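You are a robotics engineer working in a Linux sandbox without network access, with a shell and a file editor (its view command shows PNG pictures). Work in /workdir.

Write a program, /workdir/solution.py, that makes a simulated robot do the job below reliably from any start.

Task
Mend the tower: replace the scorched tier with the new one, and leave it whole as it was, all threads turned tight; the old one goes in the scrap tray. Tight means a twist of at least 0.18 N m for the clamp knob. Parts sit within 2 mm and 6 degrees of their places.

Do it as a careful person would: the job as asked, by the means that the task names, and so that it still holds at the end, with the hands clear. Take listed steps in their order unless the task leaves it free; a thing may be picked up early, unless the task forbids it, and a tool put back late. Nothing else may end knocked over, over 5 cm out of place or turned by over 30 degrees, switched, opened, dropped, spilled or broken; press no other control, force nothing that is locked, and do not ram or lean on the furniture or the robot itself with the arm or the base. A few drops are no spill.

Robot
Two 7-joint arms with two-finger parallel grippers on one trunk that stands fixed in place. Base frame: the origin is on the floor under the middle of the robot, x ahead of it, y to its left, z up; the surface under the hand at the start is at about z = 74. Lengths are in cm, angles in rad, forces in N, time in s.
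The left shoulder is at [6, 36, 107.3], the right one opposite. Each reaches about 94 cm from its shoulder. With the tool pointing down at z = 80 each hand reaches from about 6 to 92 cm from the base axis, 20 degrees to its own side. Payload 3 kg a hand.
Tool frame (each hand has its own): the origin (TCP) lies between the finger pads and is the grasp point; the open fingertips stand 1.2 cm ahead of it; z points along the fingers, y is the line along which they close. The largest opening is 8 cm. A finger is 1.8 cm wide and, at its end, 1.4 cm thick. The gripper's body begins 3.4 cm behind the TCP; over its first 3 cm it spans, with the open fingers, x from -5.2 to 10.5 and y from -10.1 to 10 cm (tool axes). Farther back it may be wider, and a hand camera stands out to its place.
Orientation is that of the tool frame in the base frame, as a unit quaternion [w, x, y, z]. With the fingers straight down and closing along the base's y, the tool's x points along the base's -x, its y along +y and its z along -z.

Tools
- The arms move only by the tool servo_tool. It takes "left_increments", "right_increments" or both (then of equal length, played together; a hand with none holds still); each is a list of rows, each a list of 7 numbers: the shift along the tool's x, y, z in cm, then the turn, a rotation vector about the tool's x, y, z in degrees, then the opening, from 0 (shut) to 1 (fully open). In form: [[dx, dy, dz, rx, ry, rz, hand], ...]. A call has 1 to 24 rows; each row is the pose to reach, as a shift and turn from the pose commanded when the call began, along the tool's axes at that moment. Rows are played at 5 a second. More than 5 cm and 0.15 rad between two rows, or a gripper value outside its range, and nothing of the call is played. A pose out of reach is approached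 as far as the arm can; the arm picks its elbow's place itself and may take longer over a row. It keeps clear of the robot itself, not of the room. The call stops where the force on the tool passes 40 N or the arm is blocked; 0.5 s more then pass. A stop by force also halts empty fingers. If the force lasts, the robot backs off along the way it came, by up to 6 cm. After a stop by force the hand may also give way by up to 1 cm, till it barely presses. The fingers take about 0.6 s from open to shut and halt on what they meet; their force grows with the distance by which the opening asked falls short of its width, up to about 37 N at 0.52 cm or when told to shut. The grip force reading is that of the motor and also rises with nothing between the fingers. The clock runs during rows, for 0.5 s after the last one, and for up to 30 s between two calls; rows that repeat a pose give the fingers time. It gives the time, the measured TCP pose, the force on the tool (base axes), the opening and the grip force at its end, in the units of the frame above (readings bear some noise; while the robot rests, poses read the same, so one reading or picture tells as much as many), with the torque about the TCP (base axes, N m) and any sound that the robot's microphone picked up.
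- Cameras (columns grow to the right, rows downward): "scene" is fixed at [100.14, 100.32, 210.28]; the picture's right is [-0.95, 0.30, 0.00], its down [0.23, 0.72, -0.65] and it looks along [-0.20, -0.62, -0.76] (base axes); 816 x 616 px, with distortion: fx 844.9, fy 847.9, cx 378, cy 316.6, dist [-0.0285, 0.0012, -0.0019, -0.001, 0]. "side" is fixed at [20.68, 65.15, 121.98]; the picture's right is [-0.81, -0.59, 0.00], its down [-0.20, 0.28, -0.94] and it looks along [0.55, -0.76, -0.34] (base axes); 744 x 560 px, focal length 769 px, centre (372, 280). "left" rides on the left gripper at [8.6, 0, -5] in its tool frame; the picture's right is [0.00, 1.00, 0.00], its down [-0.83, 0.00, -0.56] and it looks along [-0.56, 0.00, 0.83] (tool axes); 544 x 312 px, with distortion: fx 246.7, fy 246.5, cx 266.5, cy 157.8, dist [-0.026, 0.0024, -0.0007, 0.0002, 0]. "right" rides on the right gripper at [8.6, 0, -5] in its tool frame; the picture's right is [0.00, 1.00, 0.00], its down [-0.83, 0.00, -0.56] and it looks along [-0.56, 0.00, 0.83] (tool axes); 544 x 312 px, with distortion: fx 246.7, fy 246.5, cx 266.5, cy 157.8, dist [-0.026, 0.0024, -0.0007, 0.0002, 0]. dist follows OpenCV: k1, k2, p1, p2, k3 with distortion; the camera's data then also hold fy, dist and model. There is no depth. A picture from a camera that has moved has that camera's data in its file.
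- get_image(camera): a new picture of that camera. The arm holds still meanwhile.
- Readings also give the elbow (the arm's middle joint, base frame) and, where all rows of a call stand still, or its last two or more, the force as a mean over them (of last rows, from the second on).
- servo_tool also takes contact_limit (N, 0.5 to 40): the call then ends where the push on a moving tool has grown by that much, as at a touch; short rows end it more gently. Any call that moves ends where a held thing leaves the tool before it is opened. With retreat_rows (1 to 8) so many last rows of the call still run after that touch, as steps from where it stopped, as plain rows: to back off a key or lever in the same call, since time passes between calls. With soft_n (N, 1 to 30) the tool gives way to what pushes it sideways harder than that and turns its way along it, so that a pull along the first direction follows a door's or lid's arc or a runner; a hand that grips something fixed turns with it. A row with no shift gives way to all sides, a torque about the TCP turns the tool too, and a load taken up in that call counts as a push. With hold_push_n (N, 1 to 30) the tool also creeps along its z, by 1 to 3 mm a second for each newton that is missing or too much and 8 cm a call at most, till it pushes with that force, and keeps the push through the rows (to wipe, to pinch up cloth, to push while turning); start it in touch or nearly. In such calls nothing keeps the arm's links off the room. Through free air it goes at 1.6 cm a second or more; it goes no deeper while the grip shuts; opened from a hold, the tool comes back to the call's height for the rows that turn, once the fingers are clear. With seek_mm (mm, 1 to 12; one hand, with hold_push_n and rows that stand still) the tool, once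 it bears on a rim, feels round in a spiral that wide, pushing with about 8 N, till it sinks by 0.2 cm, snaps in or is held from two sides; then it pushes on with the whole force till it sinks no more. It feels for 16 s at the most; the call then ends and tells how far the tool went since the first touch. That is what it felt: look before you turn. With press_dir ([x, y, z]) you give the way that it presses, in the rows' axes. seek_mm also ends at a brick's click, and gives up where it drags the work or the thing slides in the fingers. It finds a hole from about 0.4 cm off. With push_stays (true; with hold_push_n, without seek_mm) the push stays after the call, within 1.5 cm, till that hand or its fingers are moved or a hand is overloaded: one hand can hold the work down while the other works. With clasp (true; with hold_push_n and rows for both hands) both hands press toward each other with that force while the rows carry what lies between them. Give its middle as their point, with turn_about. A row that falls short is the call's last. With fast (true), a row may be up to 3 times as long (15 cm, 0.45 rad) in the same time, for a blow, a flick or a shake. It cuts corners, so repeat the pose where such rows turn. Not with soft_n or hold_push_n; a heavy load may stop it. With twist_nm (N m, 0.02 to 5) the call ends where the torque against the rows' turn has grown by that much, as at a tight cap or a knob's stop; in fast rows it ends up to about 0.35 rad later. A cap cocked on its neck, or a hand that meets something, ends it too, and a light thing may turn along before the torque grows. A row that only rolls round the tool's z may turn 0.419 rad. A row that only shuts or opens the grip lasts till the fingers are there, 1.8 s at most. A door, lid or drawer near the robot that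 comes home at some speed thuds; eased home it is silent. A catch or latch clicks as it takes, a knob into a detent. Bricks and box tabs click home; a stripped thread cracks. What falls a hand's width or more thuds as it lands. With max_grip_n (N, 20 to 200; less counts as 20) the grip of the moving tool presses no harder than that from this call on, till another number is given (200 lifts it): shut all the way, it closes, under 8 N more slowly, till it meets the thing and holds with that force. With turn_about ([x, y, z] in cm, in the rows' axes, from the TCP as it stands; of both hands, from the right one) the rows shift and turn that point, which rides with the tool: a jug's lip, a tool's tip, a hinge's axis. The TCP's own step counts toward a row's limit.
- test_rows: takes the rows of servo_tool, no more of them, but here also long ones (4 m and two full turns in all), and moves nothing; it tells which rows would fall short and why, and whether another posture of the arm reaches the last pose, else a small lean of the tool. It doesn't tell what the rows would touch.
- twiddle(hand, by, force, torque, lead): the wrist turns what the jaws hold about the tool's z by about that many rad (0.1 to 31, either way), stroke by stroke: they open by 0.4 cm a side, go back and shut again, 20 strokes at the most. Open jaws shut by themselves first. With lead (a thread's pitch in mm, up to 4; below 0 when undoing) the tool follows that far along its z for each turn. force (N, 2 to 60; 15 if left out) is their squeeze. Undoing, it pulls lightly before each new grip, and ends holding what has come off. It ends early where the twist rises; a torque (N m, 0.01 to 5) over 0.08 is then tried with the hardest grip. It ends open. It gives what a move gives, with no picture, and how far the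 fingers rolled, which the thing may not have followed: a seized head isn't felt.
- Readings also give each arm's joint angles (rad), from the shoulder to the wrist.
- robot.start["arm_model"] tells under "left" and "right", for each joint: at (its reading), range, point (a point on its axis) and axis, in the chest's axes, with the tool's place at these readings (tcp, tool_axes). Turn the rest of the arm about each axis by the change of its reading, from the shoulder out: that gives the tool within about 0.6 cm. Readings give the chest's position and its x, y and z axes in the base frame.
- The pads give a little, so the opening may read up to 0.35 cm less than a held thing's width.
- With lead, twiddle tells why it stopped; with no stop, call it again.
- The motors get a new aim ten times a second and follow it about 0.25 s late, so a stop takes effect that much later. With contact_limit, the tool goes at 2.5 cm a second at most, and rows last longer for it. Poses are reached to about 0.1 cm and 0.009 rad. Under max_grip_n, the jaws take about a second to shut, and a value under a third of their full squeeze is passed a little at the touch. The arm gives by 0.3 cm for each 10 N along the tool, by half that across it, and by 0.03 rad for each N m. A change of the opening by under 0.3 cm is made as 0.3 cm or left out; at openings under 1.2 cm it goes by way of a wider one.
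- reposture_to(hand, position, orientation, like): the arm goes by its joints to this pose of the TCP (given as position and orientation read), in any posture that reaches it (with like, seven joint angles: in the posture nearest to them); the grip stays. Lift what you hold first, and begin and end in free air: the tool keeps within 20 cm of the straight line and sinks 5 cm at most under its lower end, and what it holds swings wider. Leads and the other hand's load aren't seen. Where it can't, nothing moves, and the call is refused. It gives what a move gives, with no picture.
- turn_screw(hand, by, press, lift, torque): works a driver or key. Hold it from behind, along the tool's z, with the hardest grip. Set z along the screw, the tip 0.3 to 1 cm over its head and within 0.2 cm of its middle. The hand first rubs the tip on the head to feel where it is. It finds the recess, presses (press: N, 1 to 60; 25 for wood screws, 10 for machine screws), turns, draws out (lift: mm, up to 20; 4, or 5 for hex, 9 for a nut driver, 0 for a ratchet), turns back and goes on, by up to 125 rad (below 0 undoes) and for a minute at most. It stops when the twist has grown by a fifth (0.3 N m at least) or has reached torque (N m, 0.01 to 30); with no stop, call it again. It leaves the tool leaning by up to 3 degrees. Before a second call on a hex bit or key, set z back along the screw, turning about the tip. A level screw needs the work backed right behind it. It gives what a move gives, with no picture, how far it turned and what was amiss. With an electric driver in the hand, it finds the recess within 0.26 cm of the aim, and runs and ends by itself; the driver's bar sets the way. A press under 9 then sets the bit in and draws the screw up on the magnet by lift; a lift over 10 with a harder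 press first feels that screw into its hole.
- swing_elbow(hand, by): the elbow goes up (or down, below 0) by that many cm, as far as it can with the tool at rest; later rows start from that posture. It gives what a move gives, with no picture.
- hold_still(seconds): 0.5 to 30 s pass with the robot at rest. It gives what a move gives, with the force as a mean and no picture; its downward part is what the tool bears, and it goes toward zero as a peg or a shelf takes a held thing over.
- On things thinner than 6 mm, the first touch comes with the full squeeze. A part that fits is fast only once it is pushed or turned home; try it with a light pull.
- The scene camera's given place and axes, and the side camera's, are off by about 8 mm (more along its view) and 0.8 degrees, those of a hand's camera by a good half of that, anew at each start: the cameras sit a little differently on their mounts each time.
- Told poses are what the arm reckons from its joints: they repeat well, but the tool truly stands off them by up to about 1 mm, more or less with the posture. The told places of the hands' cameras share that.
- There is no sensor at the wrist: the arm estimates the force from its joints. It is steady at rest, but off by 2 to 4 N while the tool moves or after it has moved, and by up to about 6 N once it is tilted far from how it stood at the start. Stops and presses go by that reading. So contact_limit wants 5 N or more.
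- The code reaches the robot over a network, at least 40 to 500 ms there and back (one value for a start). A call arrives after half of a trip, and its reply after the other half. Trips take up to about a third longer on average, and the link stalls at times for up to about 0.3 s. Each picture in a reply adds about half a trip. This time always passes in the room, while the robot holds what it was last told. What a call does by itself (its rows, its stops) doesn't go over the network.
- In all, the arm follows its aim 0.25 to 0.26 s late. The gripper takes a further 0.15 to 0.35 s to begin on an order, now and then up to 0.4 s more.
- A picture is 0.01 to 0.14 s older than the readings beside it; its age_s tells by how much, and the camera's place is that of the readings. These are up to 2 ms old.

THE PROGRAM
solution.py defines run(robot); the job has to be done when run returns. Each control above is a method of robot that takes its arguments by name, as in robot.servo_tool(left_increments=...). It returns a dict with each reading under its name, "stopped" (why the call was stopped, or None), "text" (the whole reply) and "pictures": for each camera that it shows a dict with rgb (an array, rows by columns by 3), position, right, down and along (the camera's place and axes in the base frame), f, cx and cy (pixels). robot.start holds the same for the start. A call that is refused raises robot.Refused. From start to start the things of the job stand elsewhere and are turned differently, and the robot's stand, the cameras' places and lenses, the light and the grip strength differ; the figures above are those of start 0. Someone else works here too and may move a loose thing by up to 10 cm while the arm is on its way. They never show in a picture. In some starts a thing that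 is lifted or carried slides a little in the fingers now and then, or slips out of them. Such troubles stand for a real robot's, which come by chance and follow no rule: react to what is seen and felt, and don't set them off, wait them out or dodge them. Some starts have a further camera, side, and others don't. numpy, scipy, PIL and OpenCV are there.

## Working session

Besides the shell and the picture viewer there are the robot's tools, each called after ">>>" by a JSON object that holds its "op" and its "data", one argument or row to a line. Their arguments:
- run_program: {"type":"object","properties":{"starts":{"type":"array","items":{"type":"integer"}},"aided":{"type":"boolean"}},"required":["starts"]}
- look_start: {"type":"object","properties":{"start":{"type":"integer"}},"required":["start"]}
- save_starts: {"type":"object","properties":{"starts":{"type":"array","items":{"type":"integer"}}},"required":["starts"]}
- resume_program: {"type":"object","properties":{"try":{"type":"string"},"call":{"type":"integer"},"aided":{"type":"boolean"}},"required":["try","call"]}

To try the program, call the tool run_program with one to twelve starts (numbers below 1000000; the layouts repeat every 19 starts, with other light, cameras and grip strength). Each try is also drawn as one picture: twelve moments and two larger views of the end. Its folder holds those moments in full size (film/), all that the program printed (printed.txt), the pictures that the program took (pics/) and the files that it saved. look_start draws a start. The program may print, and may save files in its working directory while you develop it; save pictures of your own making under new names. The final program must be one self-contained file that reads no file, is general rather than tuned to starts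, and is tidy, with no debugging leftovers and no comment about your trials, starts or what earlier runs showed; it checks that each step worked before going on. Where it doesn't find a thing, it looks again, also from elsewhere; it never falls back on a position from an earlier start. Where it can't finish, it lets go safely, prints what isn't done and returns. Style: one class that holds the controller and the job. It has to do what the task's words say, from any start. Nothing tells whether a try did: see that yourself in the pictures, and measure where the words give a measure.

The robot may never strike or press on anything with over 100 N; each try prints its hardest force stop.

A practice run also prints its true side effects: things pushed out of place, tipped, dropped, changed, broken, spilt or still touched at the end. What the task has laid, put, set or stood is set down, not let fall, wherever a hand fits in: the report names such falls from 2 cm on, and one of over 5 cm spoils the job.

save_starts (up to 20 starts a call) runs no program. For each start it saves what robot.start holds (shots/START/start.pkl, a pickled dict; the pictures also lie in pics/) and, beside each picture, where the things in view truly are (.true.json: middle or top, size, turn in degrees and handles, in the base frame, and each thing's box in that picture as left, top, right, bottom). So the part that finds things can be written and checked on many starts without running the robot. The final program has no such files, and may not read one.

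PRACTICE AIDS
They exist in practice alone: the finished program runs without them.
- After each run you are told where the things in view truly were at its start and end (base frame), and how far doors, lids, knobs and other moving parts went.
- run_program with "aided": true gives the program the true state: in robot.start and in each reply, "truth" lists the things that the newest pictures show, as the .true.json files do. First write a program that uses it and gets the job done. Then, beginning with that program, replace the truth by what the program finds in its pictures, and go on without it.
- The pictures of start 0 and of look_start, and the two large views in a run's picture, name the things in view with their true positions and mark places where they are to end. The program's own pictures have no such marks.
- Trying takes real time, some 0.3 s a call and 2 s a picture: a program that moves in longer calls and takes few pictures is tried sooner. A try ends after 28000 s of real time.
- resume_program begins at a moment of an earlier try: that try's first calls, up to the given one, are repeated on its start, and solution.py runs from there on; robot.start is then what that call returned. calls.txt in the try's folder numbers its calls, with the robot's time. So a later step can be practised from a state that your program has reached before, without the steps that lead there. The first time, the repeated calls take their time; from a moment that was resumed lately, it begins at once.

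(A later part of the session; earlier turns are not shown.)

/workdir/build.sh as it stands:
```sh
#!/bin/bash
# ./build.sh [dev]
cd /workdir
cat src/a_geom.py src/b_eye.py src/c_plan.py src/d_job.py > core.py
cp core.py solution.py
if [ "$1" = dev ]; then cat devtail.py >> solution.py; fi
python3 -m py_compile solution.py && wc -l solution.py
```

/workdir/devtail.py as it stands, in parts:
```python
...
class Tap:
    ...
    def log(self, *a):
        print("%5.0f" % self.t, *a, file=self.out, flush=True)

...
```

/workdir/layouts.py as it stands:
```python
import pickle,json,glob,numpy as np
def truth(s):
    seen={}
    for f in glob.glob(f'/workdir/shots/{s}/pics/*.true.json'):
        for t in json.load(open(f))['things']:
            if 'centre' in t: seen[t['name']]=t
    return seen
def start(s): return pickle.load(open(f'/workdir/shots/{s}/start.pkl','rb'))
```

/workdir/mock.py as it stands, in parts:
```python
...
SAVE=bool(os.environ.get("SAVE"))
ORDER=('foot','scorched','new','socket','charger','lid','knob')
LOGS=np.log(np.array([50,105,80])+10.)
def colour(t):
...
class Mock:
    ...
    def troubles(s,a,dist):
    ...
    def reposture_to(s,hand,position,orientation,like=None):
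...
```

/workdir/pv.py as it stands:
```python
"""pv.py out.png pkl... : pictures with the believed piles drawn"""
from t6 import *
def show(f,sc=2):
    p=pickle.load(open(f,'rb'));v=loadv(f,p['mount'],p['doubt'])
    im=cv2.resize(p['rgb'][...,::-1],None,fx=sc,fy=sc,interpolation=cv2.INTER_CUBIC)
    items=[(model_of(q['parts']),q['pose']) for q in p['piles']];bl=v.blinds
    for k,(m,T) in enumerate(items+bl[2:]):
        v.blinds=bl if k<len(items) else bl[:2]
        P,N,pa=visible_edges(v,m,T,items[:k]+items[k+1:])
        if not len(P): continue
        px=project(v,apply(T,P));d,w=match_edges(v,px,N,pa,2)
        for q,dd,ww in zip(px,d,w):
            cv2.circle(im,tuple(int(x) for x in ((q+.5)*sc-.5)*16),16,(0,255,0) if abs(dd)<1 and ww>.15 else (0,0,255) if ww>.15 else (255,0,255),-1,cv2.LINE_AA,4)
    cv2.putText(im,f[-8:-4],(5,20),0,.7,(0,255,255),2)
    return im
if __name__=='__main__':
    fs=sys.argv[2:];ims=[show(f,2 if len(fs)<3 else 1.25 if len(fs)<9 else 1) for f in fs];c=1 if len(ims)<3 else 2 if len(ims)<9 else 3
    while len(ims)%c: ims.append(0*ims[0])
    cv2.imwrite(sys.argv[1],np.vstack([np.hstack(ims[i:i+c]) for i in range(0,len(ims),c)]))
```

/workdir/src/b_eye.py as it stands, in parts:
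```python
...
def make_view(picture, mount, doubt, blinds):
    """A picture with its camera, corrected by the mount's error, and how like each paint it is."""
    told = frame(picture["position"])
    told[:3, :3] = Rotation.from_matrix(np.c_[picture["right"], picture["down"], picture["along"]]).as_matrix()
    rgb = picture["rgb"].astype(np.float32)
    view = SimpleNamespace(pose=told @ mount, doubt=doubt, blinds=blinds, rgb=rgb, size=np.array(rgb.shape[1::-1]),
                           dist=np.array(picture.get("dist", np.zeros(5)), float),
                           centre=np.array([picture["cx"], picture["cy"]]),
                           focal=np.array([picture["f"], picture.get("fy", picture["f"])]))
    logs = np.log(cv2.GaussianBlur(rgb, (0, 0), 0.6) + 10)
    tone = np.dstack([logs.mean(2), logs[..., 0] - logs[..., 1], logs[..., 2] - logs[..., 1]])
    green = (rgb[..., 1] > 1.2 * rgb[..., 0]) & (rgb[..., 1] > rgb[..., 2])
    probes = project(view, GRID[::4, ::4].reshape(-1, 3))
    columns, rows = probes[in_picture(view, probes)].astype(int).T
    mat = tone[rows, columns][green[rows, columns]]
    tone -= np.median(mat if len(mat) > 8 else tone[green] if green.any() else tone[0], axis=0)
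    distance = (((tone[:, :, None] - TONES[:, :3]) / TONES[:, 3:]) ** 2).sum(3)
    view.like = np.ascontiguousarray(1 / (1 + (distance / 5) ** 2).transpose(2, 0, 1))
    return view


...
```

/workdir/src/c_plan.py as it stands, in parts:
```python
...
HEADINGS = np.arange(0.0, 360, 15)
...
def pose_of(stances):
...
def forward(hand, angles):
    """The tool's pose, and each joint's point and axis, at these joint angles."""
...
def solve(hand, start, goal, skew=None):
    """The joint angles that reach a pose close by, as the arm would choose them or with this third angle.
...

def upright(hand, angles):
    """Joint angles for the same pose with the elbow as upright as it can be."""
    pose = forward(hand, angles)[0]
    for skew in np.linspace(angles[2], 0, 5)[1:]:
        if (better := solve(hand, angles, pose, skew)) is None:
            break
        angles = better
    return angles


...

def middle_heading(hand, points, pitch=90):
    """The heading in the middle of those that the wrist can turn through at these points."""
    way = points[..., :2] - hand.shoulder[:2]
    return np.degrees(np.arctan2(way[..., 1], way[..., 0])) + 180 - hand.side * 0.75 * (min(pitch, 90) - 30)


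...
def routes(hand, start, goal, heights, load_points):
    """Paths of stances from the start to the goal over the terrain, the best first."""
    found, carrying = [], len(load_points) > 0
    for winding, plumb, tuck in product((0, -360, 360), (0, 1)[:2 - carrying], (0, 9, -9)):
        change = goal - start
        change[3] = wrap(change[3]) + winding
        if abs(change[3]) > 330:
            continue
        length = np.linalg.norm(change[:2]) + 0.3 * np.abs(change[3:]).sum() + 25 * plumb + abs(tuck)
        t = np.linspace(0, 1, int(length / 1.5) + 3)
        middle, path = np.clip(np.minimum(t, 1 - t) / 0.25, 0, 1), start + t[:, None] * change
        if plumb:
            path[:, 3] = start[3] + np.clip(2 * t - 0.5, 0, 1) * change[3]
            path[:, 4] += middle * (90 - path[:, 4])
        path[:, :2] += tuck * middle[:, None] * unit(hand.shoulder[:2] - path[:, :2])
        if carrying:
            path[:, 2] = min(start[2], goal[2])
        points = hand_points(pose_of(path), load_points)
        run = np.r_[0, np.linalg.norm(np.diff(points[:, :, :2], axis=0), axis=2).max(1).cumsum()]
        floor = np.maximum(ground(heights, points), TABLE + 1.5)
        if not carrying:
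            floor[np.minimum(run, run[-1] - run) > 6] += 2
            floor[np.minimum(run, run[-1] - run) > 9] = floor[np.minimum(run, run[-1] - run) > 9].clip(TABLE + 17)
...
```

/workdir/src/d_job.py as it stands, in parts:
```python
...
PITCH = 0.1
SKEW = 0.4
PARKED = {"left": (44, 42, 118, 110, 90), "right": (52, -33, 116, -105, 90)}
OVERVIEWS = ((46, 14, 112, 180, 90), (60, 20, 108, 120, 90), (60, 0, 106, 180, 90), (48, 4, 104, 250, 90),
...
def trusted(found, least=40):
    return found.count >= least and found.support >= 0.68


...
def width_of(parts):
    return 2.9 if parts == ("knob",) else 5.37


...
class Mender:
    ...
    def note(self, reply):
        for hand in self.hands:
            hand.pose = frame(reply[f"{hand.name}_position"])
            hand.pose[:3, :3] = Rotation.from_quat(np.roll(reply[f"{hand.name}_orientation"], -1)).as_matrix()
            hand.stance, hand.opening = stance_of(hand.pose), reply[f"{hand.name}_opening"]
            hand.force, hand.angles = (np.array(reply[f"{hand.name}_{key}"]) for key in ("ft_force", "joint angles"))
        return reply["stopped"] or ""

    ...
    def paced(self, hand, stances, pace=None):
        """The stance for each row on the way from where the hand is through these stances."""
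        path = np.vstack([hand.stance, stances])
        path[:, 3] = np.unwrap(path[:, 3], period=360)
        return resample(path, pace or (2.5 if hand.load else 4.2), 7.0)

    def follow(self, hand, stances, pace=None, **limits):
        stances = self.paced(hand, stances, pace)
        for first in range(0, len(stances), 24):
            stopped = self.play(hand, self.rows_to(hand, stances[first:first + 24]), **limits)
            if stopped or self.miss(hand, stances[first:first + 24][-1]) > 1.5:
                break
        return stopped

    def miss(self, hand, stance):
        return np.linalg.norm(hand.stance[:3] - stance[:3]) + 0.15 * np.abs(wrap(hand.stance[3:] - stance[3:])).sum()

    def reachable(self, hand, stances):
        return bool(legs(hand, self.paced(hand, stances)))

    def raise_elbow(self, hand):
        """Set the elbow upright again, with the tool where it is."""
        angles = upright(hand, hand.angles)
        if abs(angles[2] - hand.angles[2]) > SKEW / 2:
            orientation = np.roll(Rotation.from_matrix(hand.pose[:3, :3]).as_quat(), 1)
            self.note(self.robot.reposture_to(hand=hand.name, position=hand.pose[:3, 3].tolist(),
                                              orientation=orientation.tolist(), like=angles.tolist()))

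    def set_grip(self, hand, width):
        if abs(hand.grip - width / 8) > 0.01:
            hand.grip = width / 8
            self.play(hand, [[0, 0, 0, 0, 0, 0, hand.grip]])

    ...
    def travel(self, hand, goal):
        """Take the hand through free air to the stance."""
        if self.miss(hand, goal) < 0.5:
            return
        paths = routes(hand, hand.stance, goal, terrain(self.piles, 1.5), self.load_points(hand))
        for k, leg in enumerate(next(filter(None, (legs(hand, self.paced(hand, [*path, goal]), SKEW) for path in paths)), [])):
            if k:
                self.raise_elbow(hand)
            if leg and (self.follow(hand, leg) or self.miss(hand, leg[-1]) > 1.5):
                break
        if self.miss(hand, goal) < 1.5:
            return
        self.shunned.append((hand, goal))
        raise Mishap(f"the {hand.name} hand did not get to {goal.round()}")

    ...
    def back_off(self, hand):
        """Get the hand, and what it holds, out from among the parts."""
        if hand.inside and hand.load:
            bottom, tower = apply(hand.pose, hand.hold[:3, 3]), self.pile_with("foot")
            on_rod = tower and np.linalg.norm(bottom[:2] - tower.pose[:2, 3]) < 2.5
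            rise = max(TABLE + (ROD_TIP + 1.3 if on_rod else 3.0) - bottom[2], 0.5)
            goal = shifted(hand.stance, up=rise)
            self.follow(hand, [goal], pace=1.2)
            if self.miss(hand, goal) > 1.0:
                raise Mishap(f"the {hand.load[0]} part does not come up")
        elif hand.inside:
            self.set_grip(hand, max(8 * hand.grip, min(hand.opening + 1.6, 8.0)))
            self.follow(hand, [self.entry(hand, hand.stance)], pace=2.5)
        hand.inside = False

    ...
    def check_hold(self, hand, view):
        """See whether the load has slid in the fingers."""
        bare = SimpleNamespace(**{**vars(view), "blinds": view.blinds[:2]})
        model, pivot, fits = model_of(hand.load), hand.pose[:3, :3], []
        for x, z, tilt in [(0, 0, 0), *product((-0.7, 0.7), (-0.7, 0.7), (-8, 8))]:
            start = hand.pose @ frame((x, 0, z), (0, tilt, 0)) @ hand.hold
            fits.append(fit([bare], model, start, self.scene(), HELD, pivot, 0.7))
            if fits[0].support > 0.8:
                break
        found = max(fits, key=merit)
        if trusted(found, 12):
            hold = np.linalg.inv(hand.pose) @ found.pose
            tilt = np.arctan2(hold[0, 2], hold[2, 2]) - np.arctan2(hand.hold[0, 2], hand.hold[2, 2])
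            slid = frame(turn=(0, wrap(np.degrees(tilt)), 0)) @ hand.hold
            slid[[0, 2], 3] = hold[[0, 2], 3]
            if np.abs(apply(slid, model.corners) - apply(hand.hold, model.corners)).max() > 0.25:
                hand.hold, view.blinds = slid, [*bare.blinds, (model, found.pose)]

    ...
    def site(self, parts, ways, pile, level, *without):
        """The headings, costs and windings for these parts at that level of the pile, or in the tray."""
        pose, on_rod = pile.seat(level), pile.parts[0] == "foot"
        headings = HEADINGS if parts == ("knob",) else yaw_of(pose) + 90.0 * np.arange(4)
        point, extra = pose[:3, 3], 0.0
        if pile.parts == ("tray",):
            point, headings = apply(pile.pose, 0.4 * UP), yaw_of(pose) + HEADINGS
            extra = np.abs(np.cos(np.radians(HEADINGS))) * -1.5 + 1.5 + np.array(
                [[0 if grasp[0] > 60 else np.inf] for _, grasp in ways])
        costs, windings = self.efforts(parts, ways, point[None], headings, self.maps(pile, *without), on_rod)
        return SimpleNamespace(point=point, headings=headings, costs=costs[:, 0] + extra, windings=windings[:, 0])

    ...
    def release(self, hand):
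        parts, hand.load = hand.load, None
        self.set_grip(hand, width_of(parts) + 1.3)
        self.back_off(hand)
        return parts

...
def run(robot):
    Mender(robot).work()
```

View /workdir/v/a.png

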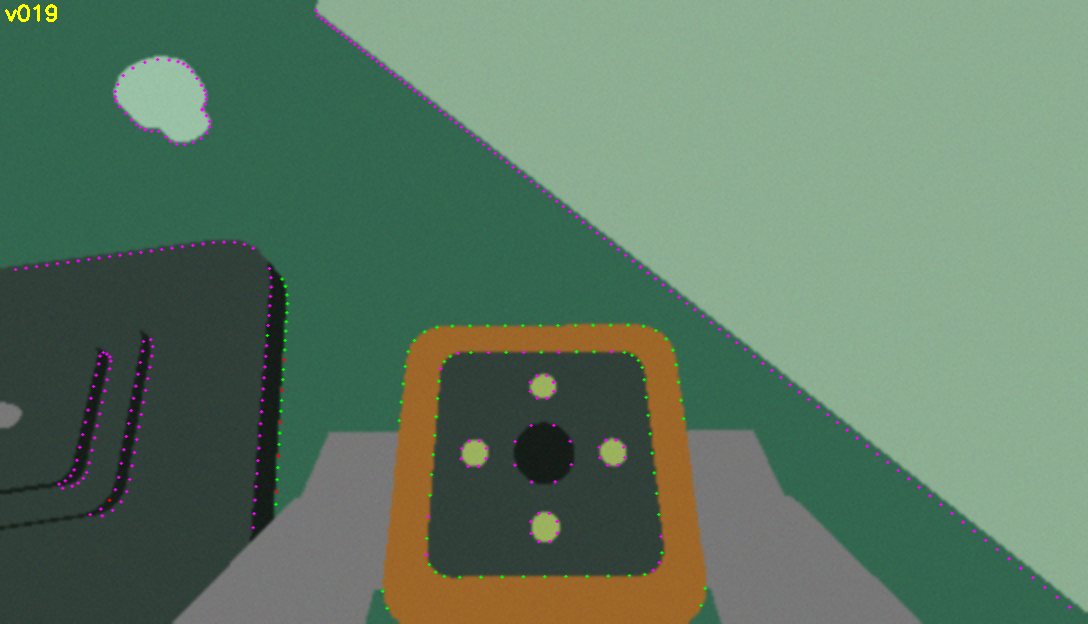

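```bash
cd /workdir && python3 - <<'EOF'
b=open('src/b_eye.py').read()
b=b.replace('''    green = (rgb[..., 1] > 1.2 * rgb[..., 0]) & (rgb[..., 1] > rgb[..., 2])
''','''    green = (tone[..., 1] < min(np.percentile(tone[..., 1], 10) + 0.28, -0.15)) & (tone[..., 2] < 0)
''')
open('src/b_eye.py','w').write(b)
c=open('src/c_plan.py').read()
a=c.index("def upright(");e=c.index("def middle_heading(")
c=c[:a]+'''def reposed(hand, angles, skew):
    """Joint angles for the same pose with the third near this skew, as far as the tool stays put on the way."""
    start, pose = angles, forward(hand, angles)[0]
    for third in np.linspace(angles[2], skew, 5)[1:]:
        better = solve(hand, angles, pose, third)
        if better is None or np.abs(forward(hand, (start + better) / 2)[0] - pose).max() > 0.7:
            break
        angles = better
    return angles


def legs(hand, stances, free=True):
    """The stances in legs, each with the posture to take up first; none if the arm cannot follow them.

    In free air the elbow is set right whenever it has strayed, or would come to be in the way.
    """
    angles, found = hand.angles, [(None, [])]
    for pose, stance in zip(pose_of(stances), stances):
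        skews = (None,) if not free else (0, None, 0.4, -0.4) if abs(angles[2]) > 0.4 else (None, 0, 0.4, -0.4)
        for skew in skews:
            before = angles if skew is None else reposed(hand, angles, skew)
            if (skew is None or abs(before[2] - angles[2]) > 0.15) and (after := solve(hand, before, pose)) is not None:
                break
        else:
            return []
        if skew is not None:
            found.append((before, []))
        found[-1][1].append(stance)
        angles = after
    return found


'''+c[e:]
c=c.replace('''(0, 1)[:2 - carrying], (0, 9, -9))''','''(0, 1, 2)[:1 if carrying else 3], (0, 9, -9))''').replace("+ 25 * plumb + abs(tuck)","+ 15 * plumb + abs(tuck)")
c=c.replace('''        if plumb:
            path[:, 3] = start[3] + np.clip(2 * t - 0.5, 0, 1) * change[3]
            path[:, 4] += middle * (90 - path[:, 4])
''','''        if plumb:
            path[:, 3] = start[3] + np.clip(0.5 + plumb * (t - 0.5), 0, 1) * change[3]
            path[:, 4] += middle * (90 - path[:, 4])
''')
open('src/c_plan.py','w').write(c)
d=open('src/d_job.py').read()
a=d.index("    def reachable(");e=d.index("    def set_grip(")
d=d[:a]+'''    def reachable(self, hand, stances):
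        return bool(legs(hand, self.paced(hand, stances), free=False))

    def repose(self, hand, angles):
        """Take up the posture, with the tool where it is."""
        orientation = np.roll(Rotation.from_matrix(hand.pose[:3, :3]).as_quat(), 1)
        self.note(self.robot.reposture_to(hand=hand.name, position=hand.pose[:3, 3].tolist(),
                                          orientation=orientation.tolist(), like=angles.tolist()))

'''+d[e:]
a=d.index("        for k, leg in enumerate(");e=d.index("        if self.miss(hand, goal) < 1.5:\n            return\n        self.shunned")
d=d[:a]+'''        for angles, leg in next(filter(None, (legs(hand, self.paced(hand, path[1:])) for path in paths)), []):
            if angles is not None:
                self.repose(hand, angles)
            if leg and (self.follow(hand, leg) or self.miss(hand, leg[-1]) > 1.5):
                break
'''+d[e:]
d=d.replace("SKEW = 0.4\n","")
d=d.replace('''            self.set_grip(hand, max(8 * hand.grip, min(hand.opening + 1.6, 8.0)))
''','''            self.set_grip(hand, min(hand.opening + 1.8, 8.0))
''').replace('''        self.set_grip(hand, width_of(parts) + 1.3)
''','')
d=d.replace("extra = np.abs(np.cos(np.radians(HEADINGS))) * -1.5 + 1.5 + np.array(","extra = 4 * np.abs(np.cos(np.radians(HEADINGS))) + np.array(")
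open('src/d_job.py','w').write(d)
EOF
sed -i 's/np.array(\[50,105,80\])/np.array([60,100,82])/' mock.py
cat > mk.sh <<'EOF'
#!/bin/bash
# mk.sh "starts" seed troubles
cd /workdir; python3 - "$@" <<'PY'
import sys,subprocess,concurrent.futures as cf
st=eval('[%s]'%sys.argv[1]);seeds=eval('[%s]'%sys.argv[2]) if len(sys.argv)>2 else [0];tr=sys.argv[3:]
def f(a):
    o=subprocess.run(['python3','mock.py',str(a[0]),str(a[1])]+tr,capture_output=True,text=True);o=(o.stdout+o.stderr[-600:]).split('\n')
    seen=[];[seen.append(l.strip().replace('Trying anew: the ','')) for l in o[1:] if l.strip().replace('Trying anew: the ','') not in seen]
    return o[0]+' | '.join(seen)[-520:]
with cf.ThreadPoolExecutor(2) as ex:
    for r in ex.map(f,[(s,k) for k in seeds for s in st]): print(r,flush=True)
PY
EOF
chmod +x mk.sh; ./build.sh dev; ./mk.sh "*range(19)"
```

```text
1490 solution.py
0 0 OK  [(298, '(seek 0.38)'), (309, '(seek 0.00)'), (359, 'HARD contact')] knob part does not go down the rod. | left hand was held up on its way in. | Done. | robot 475 s, real 47 s, calls 217 | 
1 0 OK  [] Done. | robot 400 s, real 41 s, calls 175 | 
2 0 OK  [] Done. | robot 420 s, real 44 s, calls 186 | 
3 0 OK  [] Done. | robot 405 s, real 43 s, calls 177 | 
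4 0 OK  [] Done. | robot 383 s, real 42 s, calls 178 | 
5 0 OK  [] Done. | robot 394 s, real 44 s, calls 181 | 
6 0 OK  [] Done. | robot 408 s, real 43 s, calls 181 | 
7 0 OK  [(301, '(seek 0.35)')] Done. | robot 406 s, real 41 s, calls 186 | 
8 0 OK  [] Done. | robot 410 s, real 41 s, calls 183 | 
9 0 OK  [] Done. | robot 389 s, real 37 s, calls 183 | 
10 0 OK  [] Done. | robot 382 s, real 38 s, calls 177 | 
11 0 FAIL [(293, '(seek 0.34)'), (304, '(seek 0.00)'), (365, '(seek 0.34)'), (376, '(seek 0.00)'), (436, '(seek 0.34)'), (447, '(seek 0.00)'), (508, '(seek 0.33)'), (518, '(seek 0.00)'), (579, '(seek 0.34)'), (590, '(seek 0.00)'), (650, '(seek 0.33)'), (661, '(seek 0.00)'), (722, '(seek 0.34)'), (733, '(seek 0.00)')] ot go down the rod. | knob part does not go down the rod. | Not done. | robot 1495 s, real 60 s, calls 559 | 
12 0 OK  [] Done. | robot 391 s, real 40 s, calls 184 | 
13 0 OK  [(159, 'HIT other arm')] Done. | robot 381 s, real 41 s, calls 184 | 
14 0 OK  [] Done. | robot 383 s, real 44 s, calls 177 | 
15 0 OK  [] Done. | robot 380 s, real 43 s, calls 175 | 
16 0 OK  [] Done. | robot 383 s, real 41 s, calls 177 | 
17 0 OK  [] Done. | robot 403 s, real 43 s, calls 179 | 
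18 0 OK  [] Done. | robot 409 s, real 42 s, calls 189 | 
```

```bash
cd /workdir && python3 - <<'EOF'
d=open('src/d_job.py').read()
d=d.replace("        if trusted(found, 12):\n            hold =","        if found.count >= 12 and found.support > 0.85:\n            hold =").replace("model.corners)).max() > 0.25:","model.corners)).max() > 0.4:")
open('src/d_job.py','w').write(d)
EOF
./build.sh dev
```

```text
1490 solution.py
```

>>> {"op": "run_program", "data": {
  "starts": [8,1,13,4],
  "aided": true
}}

```text
start 8: the program ran to its end; ended at 518 s after 196 calls; force stops 0; side effects: none; picture: runs/018_start8/film.png
truly, at the start (base frame, cm): tower foot middle [64.8, 20.1, 81.0], turned -94.0 degrees; new tier middle [64.0, -4.8, 76.0], turned -19.0 degrees; socket tier middle [64.8, 20.1, 81.6], turned -94.0 degrees; charger tier middle [64.8, 20.1, 84.6], turned -94.0 degrees; tower lid middle [64.8, 20.1, 86.2], turned -94.0 degrees; clamp knob middle [64.8, 20.1, 88.1], turned -94.0 degrees; scorched tier middle [64.8, 20.1, 78.0], turned -94.0 degrees; scrap tray top [79.5, -16.0, 74.4], turned -90.0 degrees; scrap tray middle [79.5, -16.0, 75.2], turned -90.0 degrees
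truly, at the end (base frame, cm): tower foot middle [64.1, 20.5, 81.0], turned -92.0 degrees; new tier middle [64.1, 20.5, 78.0], turned -2.0 degrees; socket tier middle [64.1, 20.5, 81.6], turned -92.0 degrees; charger tier middle [64.1, 20.5, 84.6], turned -92.0 degrees; tower lid middle [64.0, 20.5, 86.2], turned -92.0 degrees; clamp knob middle [64.1, 20.5, 88.1], turned -7.0 degrees; scorched tier middle [79.5, -16.0, 76.4], turned -90.0 degrees; scrap tray top [79.5, -16.0, 74.4], turned -90.0 degrees
Done.
robot 517 s, real 1006 s, calls 196

start 1: the program ran to its end; ended at 563 s after 194 calls; force stops 0; side effects: none; picture: runs/018_start1/film.png
truly, at the start (base frame, cm): tower foot middle [67.6, 8.6, 81.0], turned -92.0 degrees; new tier middle [79.7, 0.1, 76.0], turned 109.0 degrees; socket tier middle [67.6, 8.6, 81.6], turned -92.0 degrees; charger tier middle [67.6, 8.6, 84.6], turned -92.0 degrees; tower lid middle [67.6, 8.6, 86.2], turned -92.0 degrees; clamp knob middle [67.6, 8.6, 88.1], turned -92.0 degrees; scorched tier middle [67.6, 8.6, 78.0], turned -92.0 degrees; scrap tray top [73.5, -18.2, 74.4], turned -21.0 degrees; scrap tray middle [73.5, -18.2, 75.2], turned -21.0 degrees; thin pin middle [67.0, 56.0, 77.7], turned -90.0 degrees; thin pin middle [67.0, 59.0, 77.7], turned -90.0 degrees
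truly, at the end (base frame, cm): tower foot middle [67.7, 9.1, 81.0], turned -95.0 degrees; new tier middle [67.7, 9.1, 78.0], turned 85.0 degrees; socket tier middle [67.7, 9.1, 81.6], turned -95.0 degrees; charger tier middle [67.6, 9.1, 84.6], turned -95.0 degrees; tower lid middle [67.6, 9.0, 86.2], turned -96.0 degrees; clamp knob middle [67.7, 9.1, 88.1], turned -4.0 degrees; scorched tier middle [73.5, -18.2, 76.4], turned -111.0 degrees; scrap tray top [73.5, -18.2, 74.4], turned -21.0 degrees
Trying anew: the tray is no longer where it was.
Done.
robot 563 s, real 1104 s, calls 194

start 13: the program ran to its end; ended at 450 s after 189 calls; force stops 0; side effects: none; picture: runs/018_start13/film.png
truly, at the start (base frame, cm): tower foot middle [82.1, 12.8, 81.0], turned -5.0 degrees; new tier middle [67.3, 9.3, 76.0], turned -107.0 degrees; socket tier middle [82.1, 12.8, 81.6], turned -5.0 degrees; charger tier middle [82.1, 12.8, 84.6], turned -5.0 degrees; tower lid middle [82.1, 12.8, 86.2], turned -5.0 degrees; clamp knob middle [82.1, 12.8, 88.1], turned -5.0 degrees; scorched tier middle [82.1, 12.8, 78.0], turned -5.0 degrees; scrap tray top [63.0, -6.5, 74.4], turned 159.0 degrees; scrap tray middle [63.0, -6.5, 75.2], turned 159.0 degrees
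truly, at the end (base frame, cm): tower foot middle [82.0, 12.8, 81.0], turned -4.0 degrees; new tier middle [81.9, 12.8, 78.0], turned 177.0 degrees; socket tier middle [81.9, 12.9, 81.6], turned -3.0 degrees; charger tier middle [81.9, 12.9, 84.6], turned -3.0 degrees; tower lid middle [81.9, 12.9, 86.2], turned -3.0 degrees; clamp knob middle [81.2, 11.9, 88.1], turned 115.0 degrees; scorched tier middle [63.0, -6.5, 76.4], turned -22.0 degrees; scrap tray top [63.0, -6.5, 74.4], turned 159.0 degrees
Trying anew: the knob is no longer where it was.
Trying anew: the knob is not on the rod.
Trying anew: there is no way to move the knob part.
Trying anew: there is no way to move the knob part.
Trying anew: there is no way to move the knob part.
Trying anew: there is no way to move the knob part.
Trying anew: there is no way to move the knob part.
Trying anew: there is no way to move the knob part.
Trying anew: there is no way to move the knob part.
Trying anew: there is no way to move the knob part.
Trying anew: there is no way to move the knob part.
Trying anew: there is no way to move the knob part.
Trying anew: there is no way to move the knob part.
Trying anew: there is no way to move the knob part.
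Trying anew: there is no way to move the knob part.
Trying anew: there is no way to move the knob part.
Trying anew: there is no way to move the knob part.
Not done.
robot 450 s, real 850 s, calls 189

start 4: the program ran to its end; ended at 429 s after 191 calls; force stops 0; side effects: none; picture: runs/018_start4/film.png
truly, at the start (base frame, cm): tower foot middle [69.7, 9.9, 81.0], turned -157.0 degrees; new tier middle [74.9, -2.7, 76.0], turned -80.0 degrees; socket tier middle [69.7, 9.9, 81.6], turned -157.0 degrees; charger tier middle [69.7, 9.9, 84.6], turned -157.0 degrees; tower lid middle [69.7, 9.9, 86.2], turned -157.0 degrees; clamp knob middle [69.7, 9.9, 88.1], turned -157.0 degrees; scorched tier middle [69.7, 9.9, 78.0], turned -157.0 degrees; scrap tray top [79.5, -21.0, 74.4], turned -90.0 degrees; scrap tray middle [79.5, -21.0, 75.2], turned -90.0 degrees; thin pin middle [67.0, 56.0, 77.7], turned -90.0 degrees; thin pin middle [67.0, 59.0, 77.7], turned -90.0 degrees; thick earth pin middle [67.0, 62.0, 77.7], turned -90.0 degrees; clamp ring middle [78.5, 53.8, 75.0], turned -90.0 degrees; pin holder middle [67.0, 62.0, 75.4], turned -90.0 degrees; thin pin middle [67.0, 65.0, 77.7], turned -90.0 degrees
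truly, at the end (base frame, cm): tower foot middle [69.8, 9.3, 81.0], turned -159.0 degrees; new tier middle [69.9, 9.3, 78.0], turned -69.0 degrees; socket tier middle [69.8, 9.3, 81.6], turned -159.0 degrees; charger tier middle [69.9, 9.4, 84.6], turned -158.0 degrees; tower lid middle [69.9, 9.4, 86.2], turned -159.0 degrees; clamp knob middle [69.8, 9.3, 88.1], turned -74.0 degrees; scorched tier middle [79.5, -21.0, 76.4], turned 179.0 degrees; scrap tray top [79.5, -21.0, 74.4], turned -90.0 degrees
Done.
robot 429 s, real 875 s, calls 191
```

```bash
cd /workdir && cat > lg.sh <<'EOF'
#!/bin/bash
# lg.sh run from to [width]: log between robot times, compact
awk -v a=$2 -v b=$3 '$1>=a && $1<=b' runs/$1/log.txt | sed -E "s/ q \[[^]]*\] e-?[0-9]+//; s/\{'contact_limit': ([0-9]+)\}/c\1/; s/the force on the tool changed by as much as was asked/TOUCH/; s/; the com.*//; s/ +/ /g; s/\[ /[/g; s/servo //" | grep -v "^ *[0-9]* STEP" | cut -c1-${4:-210}
EOF
chmod +x lg.sh; ./lg.sh 018_start13 255 400
```

```text
 256 #102 r 5 [63.02, -6.51, 81.13] F [0.7, -0.6, -0.2] T-0.06 o 5.36 
 256 look v032 [63. -7. 81. -112. 90.] | HOLD n95 s0.91 d[-0.14 0.03 -0.04] r[0.3 -2.2 0.2] scor [0.02 0.1 -0.04] y0; tray [0.03 0.06 -0. ] y0 n99 s0.66 e0.12
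 258 #104 r 4 [62.99, -6.4, 78.1] F [0.7, -0.4, -0.5] T0.00 o 5.36 
 260 #105 r 4 c7 [63.08, -6.45, 77.13] F [1.5, -0.4, 2.0] T-0.11 o 5.36 
 260 lowered gap 0.02 scor [-0.01 0.06 -0.04] y0
 261 #106 r 1 [63.03, -6.44, 77.01] F [1.3, 1.3, 0.4] T-0.03 o 7.16 
 263 #107 r 6 [62.99, -6.44, 87.47] F [-0.4, 0.0, 0.5] T-0.12 o 7.16 
 263 look v033 [63. -6. 87. -111. 90.] | foot [0.28 0.15 0.01] y-0 n163 s0.87 e0.26; tray [0.01 0.05 -0.01] y0 n154 s1.00 e0.13*; new [-0.01 0.23 0.06] y-1 n210 s0.96 e0.21; sock [-0.04 0.14 0.05] y0 n29 s1.00 
 263 plan ('new',) left (40, 2.9) from 72 to foot [82.48 13.05] -4
 267 #109 r 10 [53.84, -28.68, 112.49] F [0.7, -0.2, -0.5] T-0.02 o 7.16 
 269 #110 repos r 0 [53.81, -28.69, 112.49] F [1.0, -0.1, 0.2] T-0.15 o 7.16 
 270 #111 r 2 [52.04, -32.94, 115.97] F [1.4, 1.0, -0.8] T-0.10 o 7.16 
 272 #112 l 1 [43.96, 41.96, 117.95] F [-0.6, 0.0, 0.6] T-0.09 o 7.97 
 274 #113 repos l 0 [43.93, 41.94, 117.92] F [-0.6, 1.2, 0.8] T-0.02 o 7.97 
 276 #114 l 8 [53.29, 23.44, 103.25] F [-2.2, -0.6, 1.2] T-0.23 o 7.97 
 277 #115 repos l 0 [53.3, 23.49, 103.2] F [-1.6, -0.3, 1.5] T-0.15 o 7.97 
 280 #116 l 9 [64.52, 0.98, 83.6] F [-2.7, -1.0, 3.0] T-0.34 o 7.97 
 280 look v034 [65. 1. 84. 73. 40.] | foot [0.1 0.22 0.01] y-0 n260 s0.84 e0.16*; tray [0.01 0.05 -0.01] y0 n39 s0.51 e0.17; new [0.1 0.3 0.06] y-1 n171 s0.96 e0.13*; sock [0.21 0.32 0.05] y-1 n203 s0.94 e0.17*
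 282 #118 l 4 [66.04, 5.34, 79.78] F [-4.3, -0.5, 1.6] T-0.44 o 7.97 
 282 look v035 [66. 5. 80. 72. 40.] | foot [0.09 0.29 0.01] y-0 n181 s0.88 e0.15*; new [0.09 0.33 0.06] y-1 n143 s0.92 e0.12*; sock [0.17 0.35 0.05] y-1 n205 s0.91 e0.16*
 286 #120 l 2 c12 [67.09, 8.66, 76.92] F [-2.3, -2.0, 1.5] T-0.14 o 7.97 
 288 #121 l 1 [67.1, 8.64, 76.94] F [-2.2, -2.1, 1.5] T-0.17 o 5.36 
 289 #122 l 4 [67.14, 8.67, 79.94] F [-2.3, 0.1, 1.1] T-0.35 o 5.36 
 289 look v036 [67. 9. 80. 72. 40.] | HOLD n94 s0.99 d[-0. -0.07 -0.22] r[0.3 -2.8 0. ] new [0.16 0.25 -0.04] y0; foot [0.06 0.27 0.01] y-0 n189 s0.91 e0.14*; sock [0.16 0.35 0.05] y-0 n218 s0.92 e0.14*
 289 plan ('new',) left (40, 2.9) from 72 to foot [82.26 13.17] -4
 294 #124 l 13 [73.2, 13.83, 85.67] F [-1.2, 1.1, 0.8] T-0.27 o 5.36 
 294 look v037 [73. 14. 86. -4. 40.] | HOLD n93 s1.00 d[-0.07 -0.11 -0.23] r[0.3 -2.5 0. ] new [0.32 0.05 0.08] y-0; foot [0.06 0.27 0.01] y-0 n86 s0.83 e0.16; tray [0.01 0.05 -0.01] y0 n28 s0.79 e0.49; knob [0
 297 #126 l 5 [78.55, 13.48, 91.72] F [-1.4, 0.9, 0.1] T-0.18 o 5.36 
 298 #127 repos l 0 [78.52, 13.5, 91.79] F [-0.7, 1.0, -1.0] T-0.11 o 5.36 
 299 #128 l 2 [81.23, 13.2, 92.95] F [-0.9, 0.9, -0.2] T-0.14 o 5.36 
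 299 look v038 [81. 13. 93. -5. 40.] | HOLD n93 s1.00 d[-0.08 -0.16 -0.2 ] r[0.2 -2.7 -0.3] new [0.35 0.02 0.16] y-1; foot [0.06 0.27 0.01] y-0 n26 s1.00 e1.24
 301 #130 l 1 [81.22, 13.23, 91.36] F [-0.1, 0.4, -0.7] T-0.08 o 5.36 
 303 #131 l 24 c7 [81.23, 13.31, 90.51] F [-0.6, 0.0, 2.1] T-0.04 o 5.36 TOUCH; the c 
 304 #132 l 24 c7 [81.29, 13.17, 90.41] F [-1.2, 0.0, 2.0] T-0.09 o 5.36 TOUCH; the c 
 304 lowered gap 11.48 new [0.32 0.01 0.13] y-0
 315 #133 l 2 {'hold_push_n': 8, 'seek_mm': 4.0} [81.42, 13.01, 82.37] F [-0.7, 0.8, -0.4] T-0.18 o 5.36 
 318 #134 l 9 c7 [81.45, 12.98, 79.0] F [-0.8, 0.2, 3.4] T-0.10 o 5.36 
 318 lowered gap 0.07 new [0.38 0.01 0.02] y-0
 319 #135 l 1 [81.45, 12.98, 78.99] F [-2.2, 0.1, 0.5] T-0.06 o 7.16 
 321 #136 l 6 [73.34, 13.57, 85.54] F [0.2, 0.6, 0.3] T-0.21 o 7.16 
 321 look v039 [73. 14. 86. -4. 40.] | foot [0.21 0.12 0.01] y-0 n253 s0.86 e0.13*; tray [0.01 0.05 -0.01] y0 n26 s0.73 e0.59; knob [0.38 0.16 0. ] y-18 n27 s1.00 e0.20*
 321 plan ('socket', 'charger', 'lid') left (30, 2.7) from -90 to foot [82.41 13.02] -94
 324 #138 l 1 [73.34, 13.58, 85.5] F [-0.4, 0.7, 0.0] T-0.19 o 7.97 
 329 #139 l 24 [64.35, 24.34, 92.85] F [-1.5, -1.6, -0.8] T-0.24 o 7.97 
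 334 #140 l 17 [58.21, 31.87, 82.03] F [1.1, 1.0, -0.6] T-0.10 o 7.97 
 334 look v040 [58. 32. 82. -90. 30.] | foot [0.23 -0.38 0.01] y-0 n148 s0.93 e0.22*; sock [0.13 -0.04 0.05] y-1 n198 s0.99 e0.13*; knob [0.27 -0.17 0. ] y-15 n38 s0.97 e0.18*
 335 #142 l 1 [58.2, 31.32, 81.88] F [1.1, 1.4, -0.1] T-0.08 o 7.97 
 337 #143 l 4 [58.23, 26.16, 78.99] F [1.4, 0.6, 0.1] T-0.03 o 7.97 
 337 look v041 [58. 26. 79. -90. 30.] | foot [0.23 -0.38 0.01] y-0 n52 s1.00 e0.27; sock [0.14 -0.03 0.06] y-0 n171 s0.95 e0.12*
 340 #145 l 2 c12 [58.09, 22.31, 76.74] F [2.1, 2.0, 0.8] T-0.19 o 7.97 
 342 #146 l 1 [58.13, 22.26, 76.78] F [2.0, 2.6, 1.5] T-0.21 o 5.39 
 343 #147 l 4 [58.17, 22.23, 79.75] F [2.1, -0.9, -2.4] T-0.12 o 5.39 
 343 look v042 [58. 22. 80. -90. 30.] | HOLD n43 s1.00 d[0.14 -0.04 0. ] r[0.3 0.4 0.6] sock [0.16 -0.06 0.03] y-0; foot [0.23 -0.38 0.01] y-0 n32 s1.00 e0.31; tray [0.01 0.05 -0.01] y0 n51 s0.59 e0.29
 343 plan ('socket', 'charger', 'lid') left (30, 2.7) from -90 to foot [82.43 12.52] -94
 347 #149 l 11 [79.15, 29.11, 84.29] F [2.4, 1.2, -1.1] T-0.18 o 5.39 
 347 look v043 [79. 29. 84. -94. 30.] | HOLD n32 s1.00 d[0.13 -0.02 0.04] r[0.2 0.3 0.6] sock [0.05 0.02 0.08] y-0; foot [-0.02 -0.18 0.01] y-0 n249 s0.88 e0.16*; tray [0.01 0.05 -0.01] y0 n48 s0.58 e0.41
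 351 #151 l 9 [82.28, 14.01, 92.78] F [1.4, 0.8, -2.3] T-0.10 o 5.39 
 351 look v044 [82. 14. 93. -94. 30.] | HOLD n42 s1.00 d[0.17 -0.03 0.04] r[0.3 0.5 0.7] sock [0.08 0.02 0.06] y-0; tray [0.01 0.05 -0.01] y0 n164 s0.75 e0.24; scor [0.01 0.09 0.05] y1 n132 s0.93 e0.23
 352 #153 l 1 [82.3, 14.03, 91.29] F [1.1, 0.7, -0.9] T-0.11 o 5.39 
 354 #154 l 20 c7 [82.31, 14.07, 90.13] F [2.0, 1.3, -1.0] T-0.17 o 5.39 TOUCH; the c 
 356 #155 l 17 c7 [82.31, 14.08, 89.04] F [2.1, 2.1, -1.4] T-0.12 o 5.39 TOUCH; the c 
 356 lowered gap 6.66 sock [0.02 -0.01 0.01] y-0
 378 #156 l 2 {'hold_push_n': 8, 'seek_mm': 2.5} [82.05, 14.19, 82.41] F [2.8, -0.6, 6.7] T-0.08 o 5.39 
 379 #157 l 1 c7 [82.05, 14.2, 82.41] F [0.3, 0.5, 9.5] T-0.11 o 5.39 
 379 lowered gap 0.04 sock [0.08 0.01 0.09] y0
 381 #158 l 1 [82.04, 14.2, 82.39] F [1.0, 1.2, -0.6] T-0.11 o 7.19 
 383 #159 l 6 [82.33, 23.35, 87.18] F [3.2, 0.8, -0.4] T-0.19 o 7.19 
 383 look v045 [82. 23. 87. -93. 30.] | foot [-0.02 -0.03 0.02] y1 n355 s0.90 e0.14*; tray [0.01 0.05 -0.01] y0 n110 s0.76 e0.27; scor [0.01 0.09 0.05] y1 n95 s0.98 e0.28
 383 plan ('knob',) left (90, 2.0) from 60 to foot [81.98 12.77] 60
 385 #161 l 1 [82.36, 23.35, 87.17] F [3.0, 0.6, -0.8] T-0.19 o 7.97 
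 391 #162 l 24 [66.87, 27.15, 92.5] F [-1.2, -0.2, 0.3] T-0.19 o 7.97 
 393 #163 l 8 [73.33, 26.77, 86.51] F [0.6, -1.4, -0.5] T-0.09 o 7.97 
 393 look v046 [73. 27. 87. 60. 90.] | foot [-0.02 -0.03 0.02] y1 n301 s0.80 e0.17; tray [0.01 0.05 -0.01] y0 n19 s0.53 e2.39; knob [0.09 0.14 0. ] y-24 n39 s0.87 e0.15*
 396 #165 l 4 [73.01, 27.13, 80.47] F [1.1, 0.7, 0.8] T0.05 o 7.97 
 396 look v047 [73. 27. 80. 60. 90.] | foot [-0.02 -0.03 0.02] y1 n103 s0.89 e0.20; knob [0.06 0.19 0. ] y-22 n39 s0.95 e0.15*
 399 #167 l 2 c12 [73.06, 27.19, 76.01] F [0.2, -1.1, 0.0] T-0.04 o 7.97 
```

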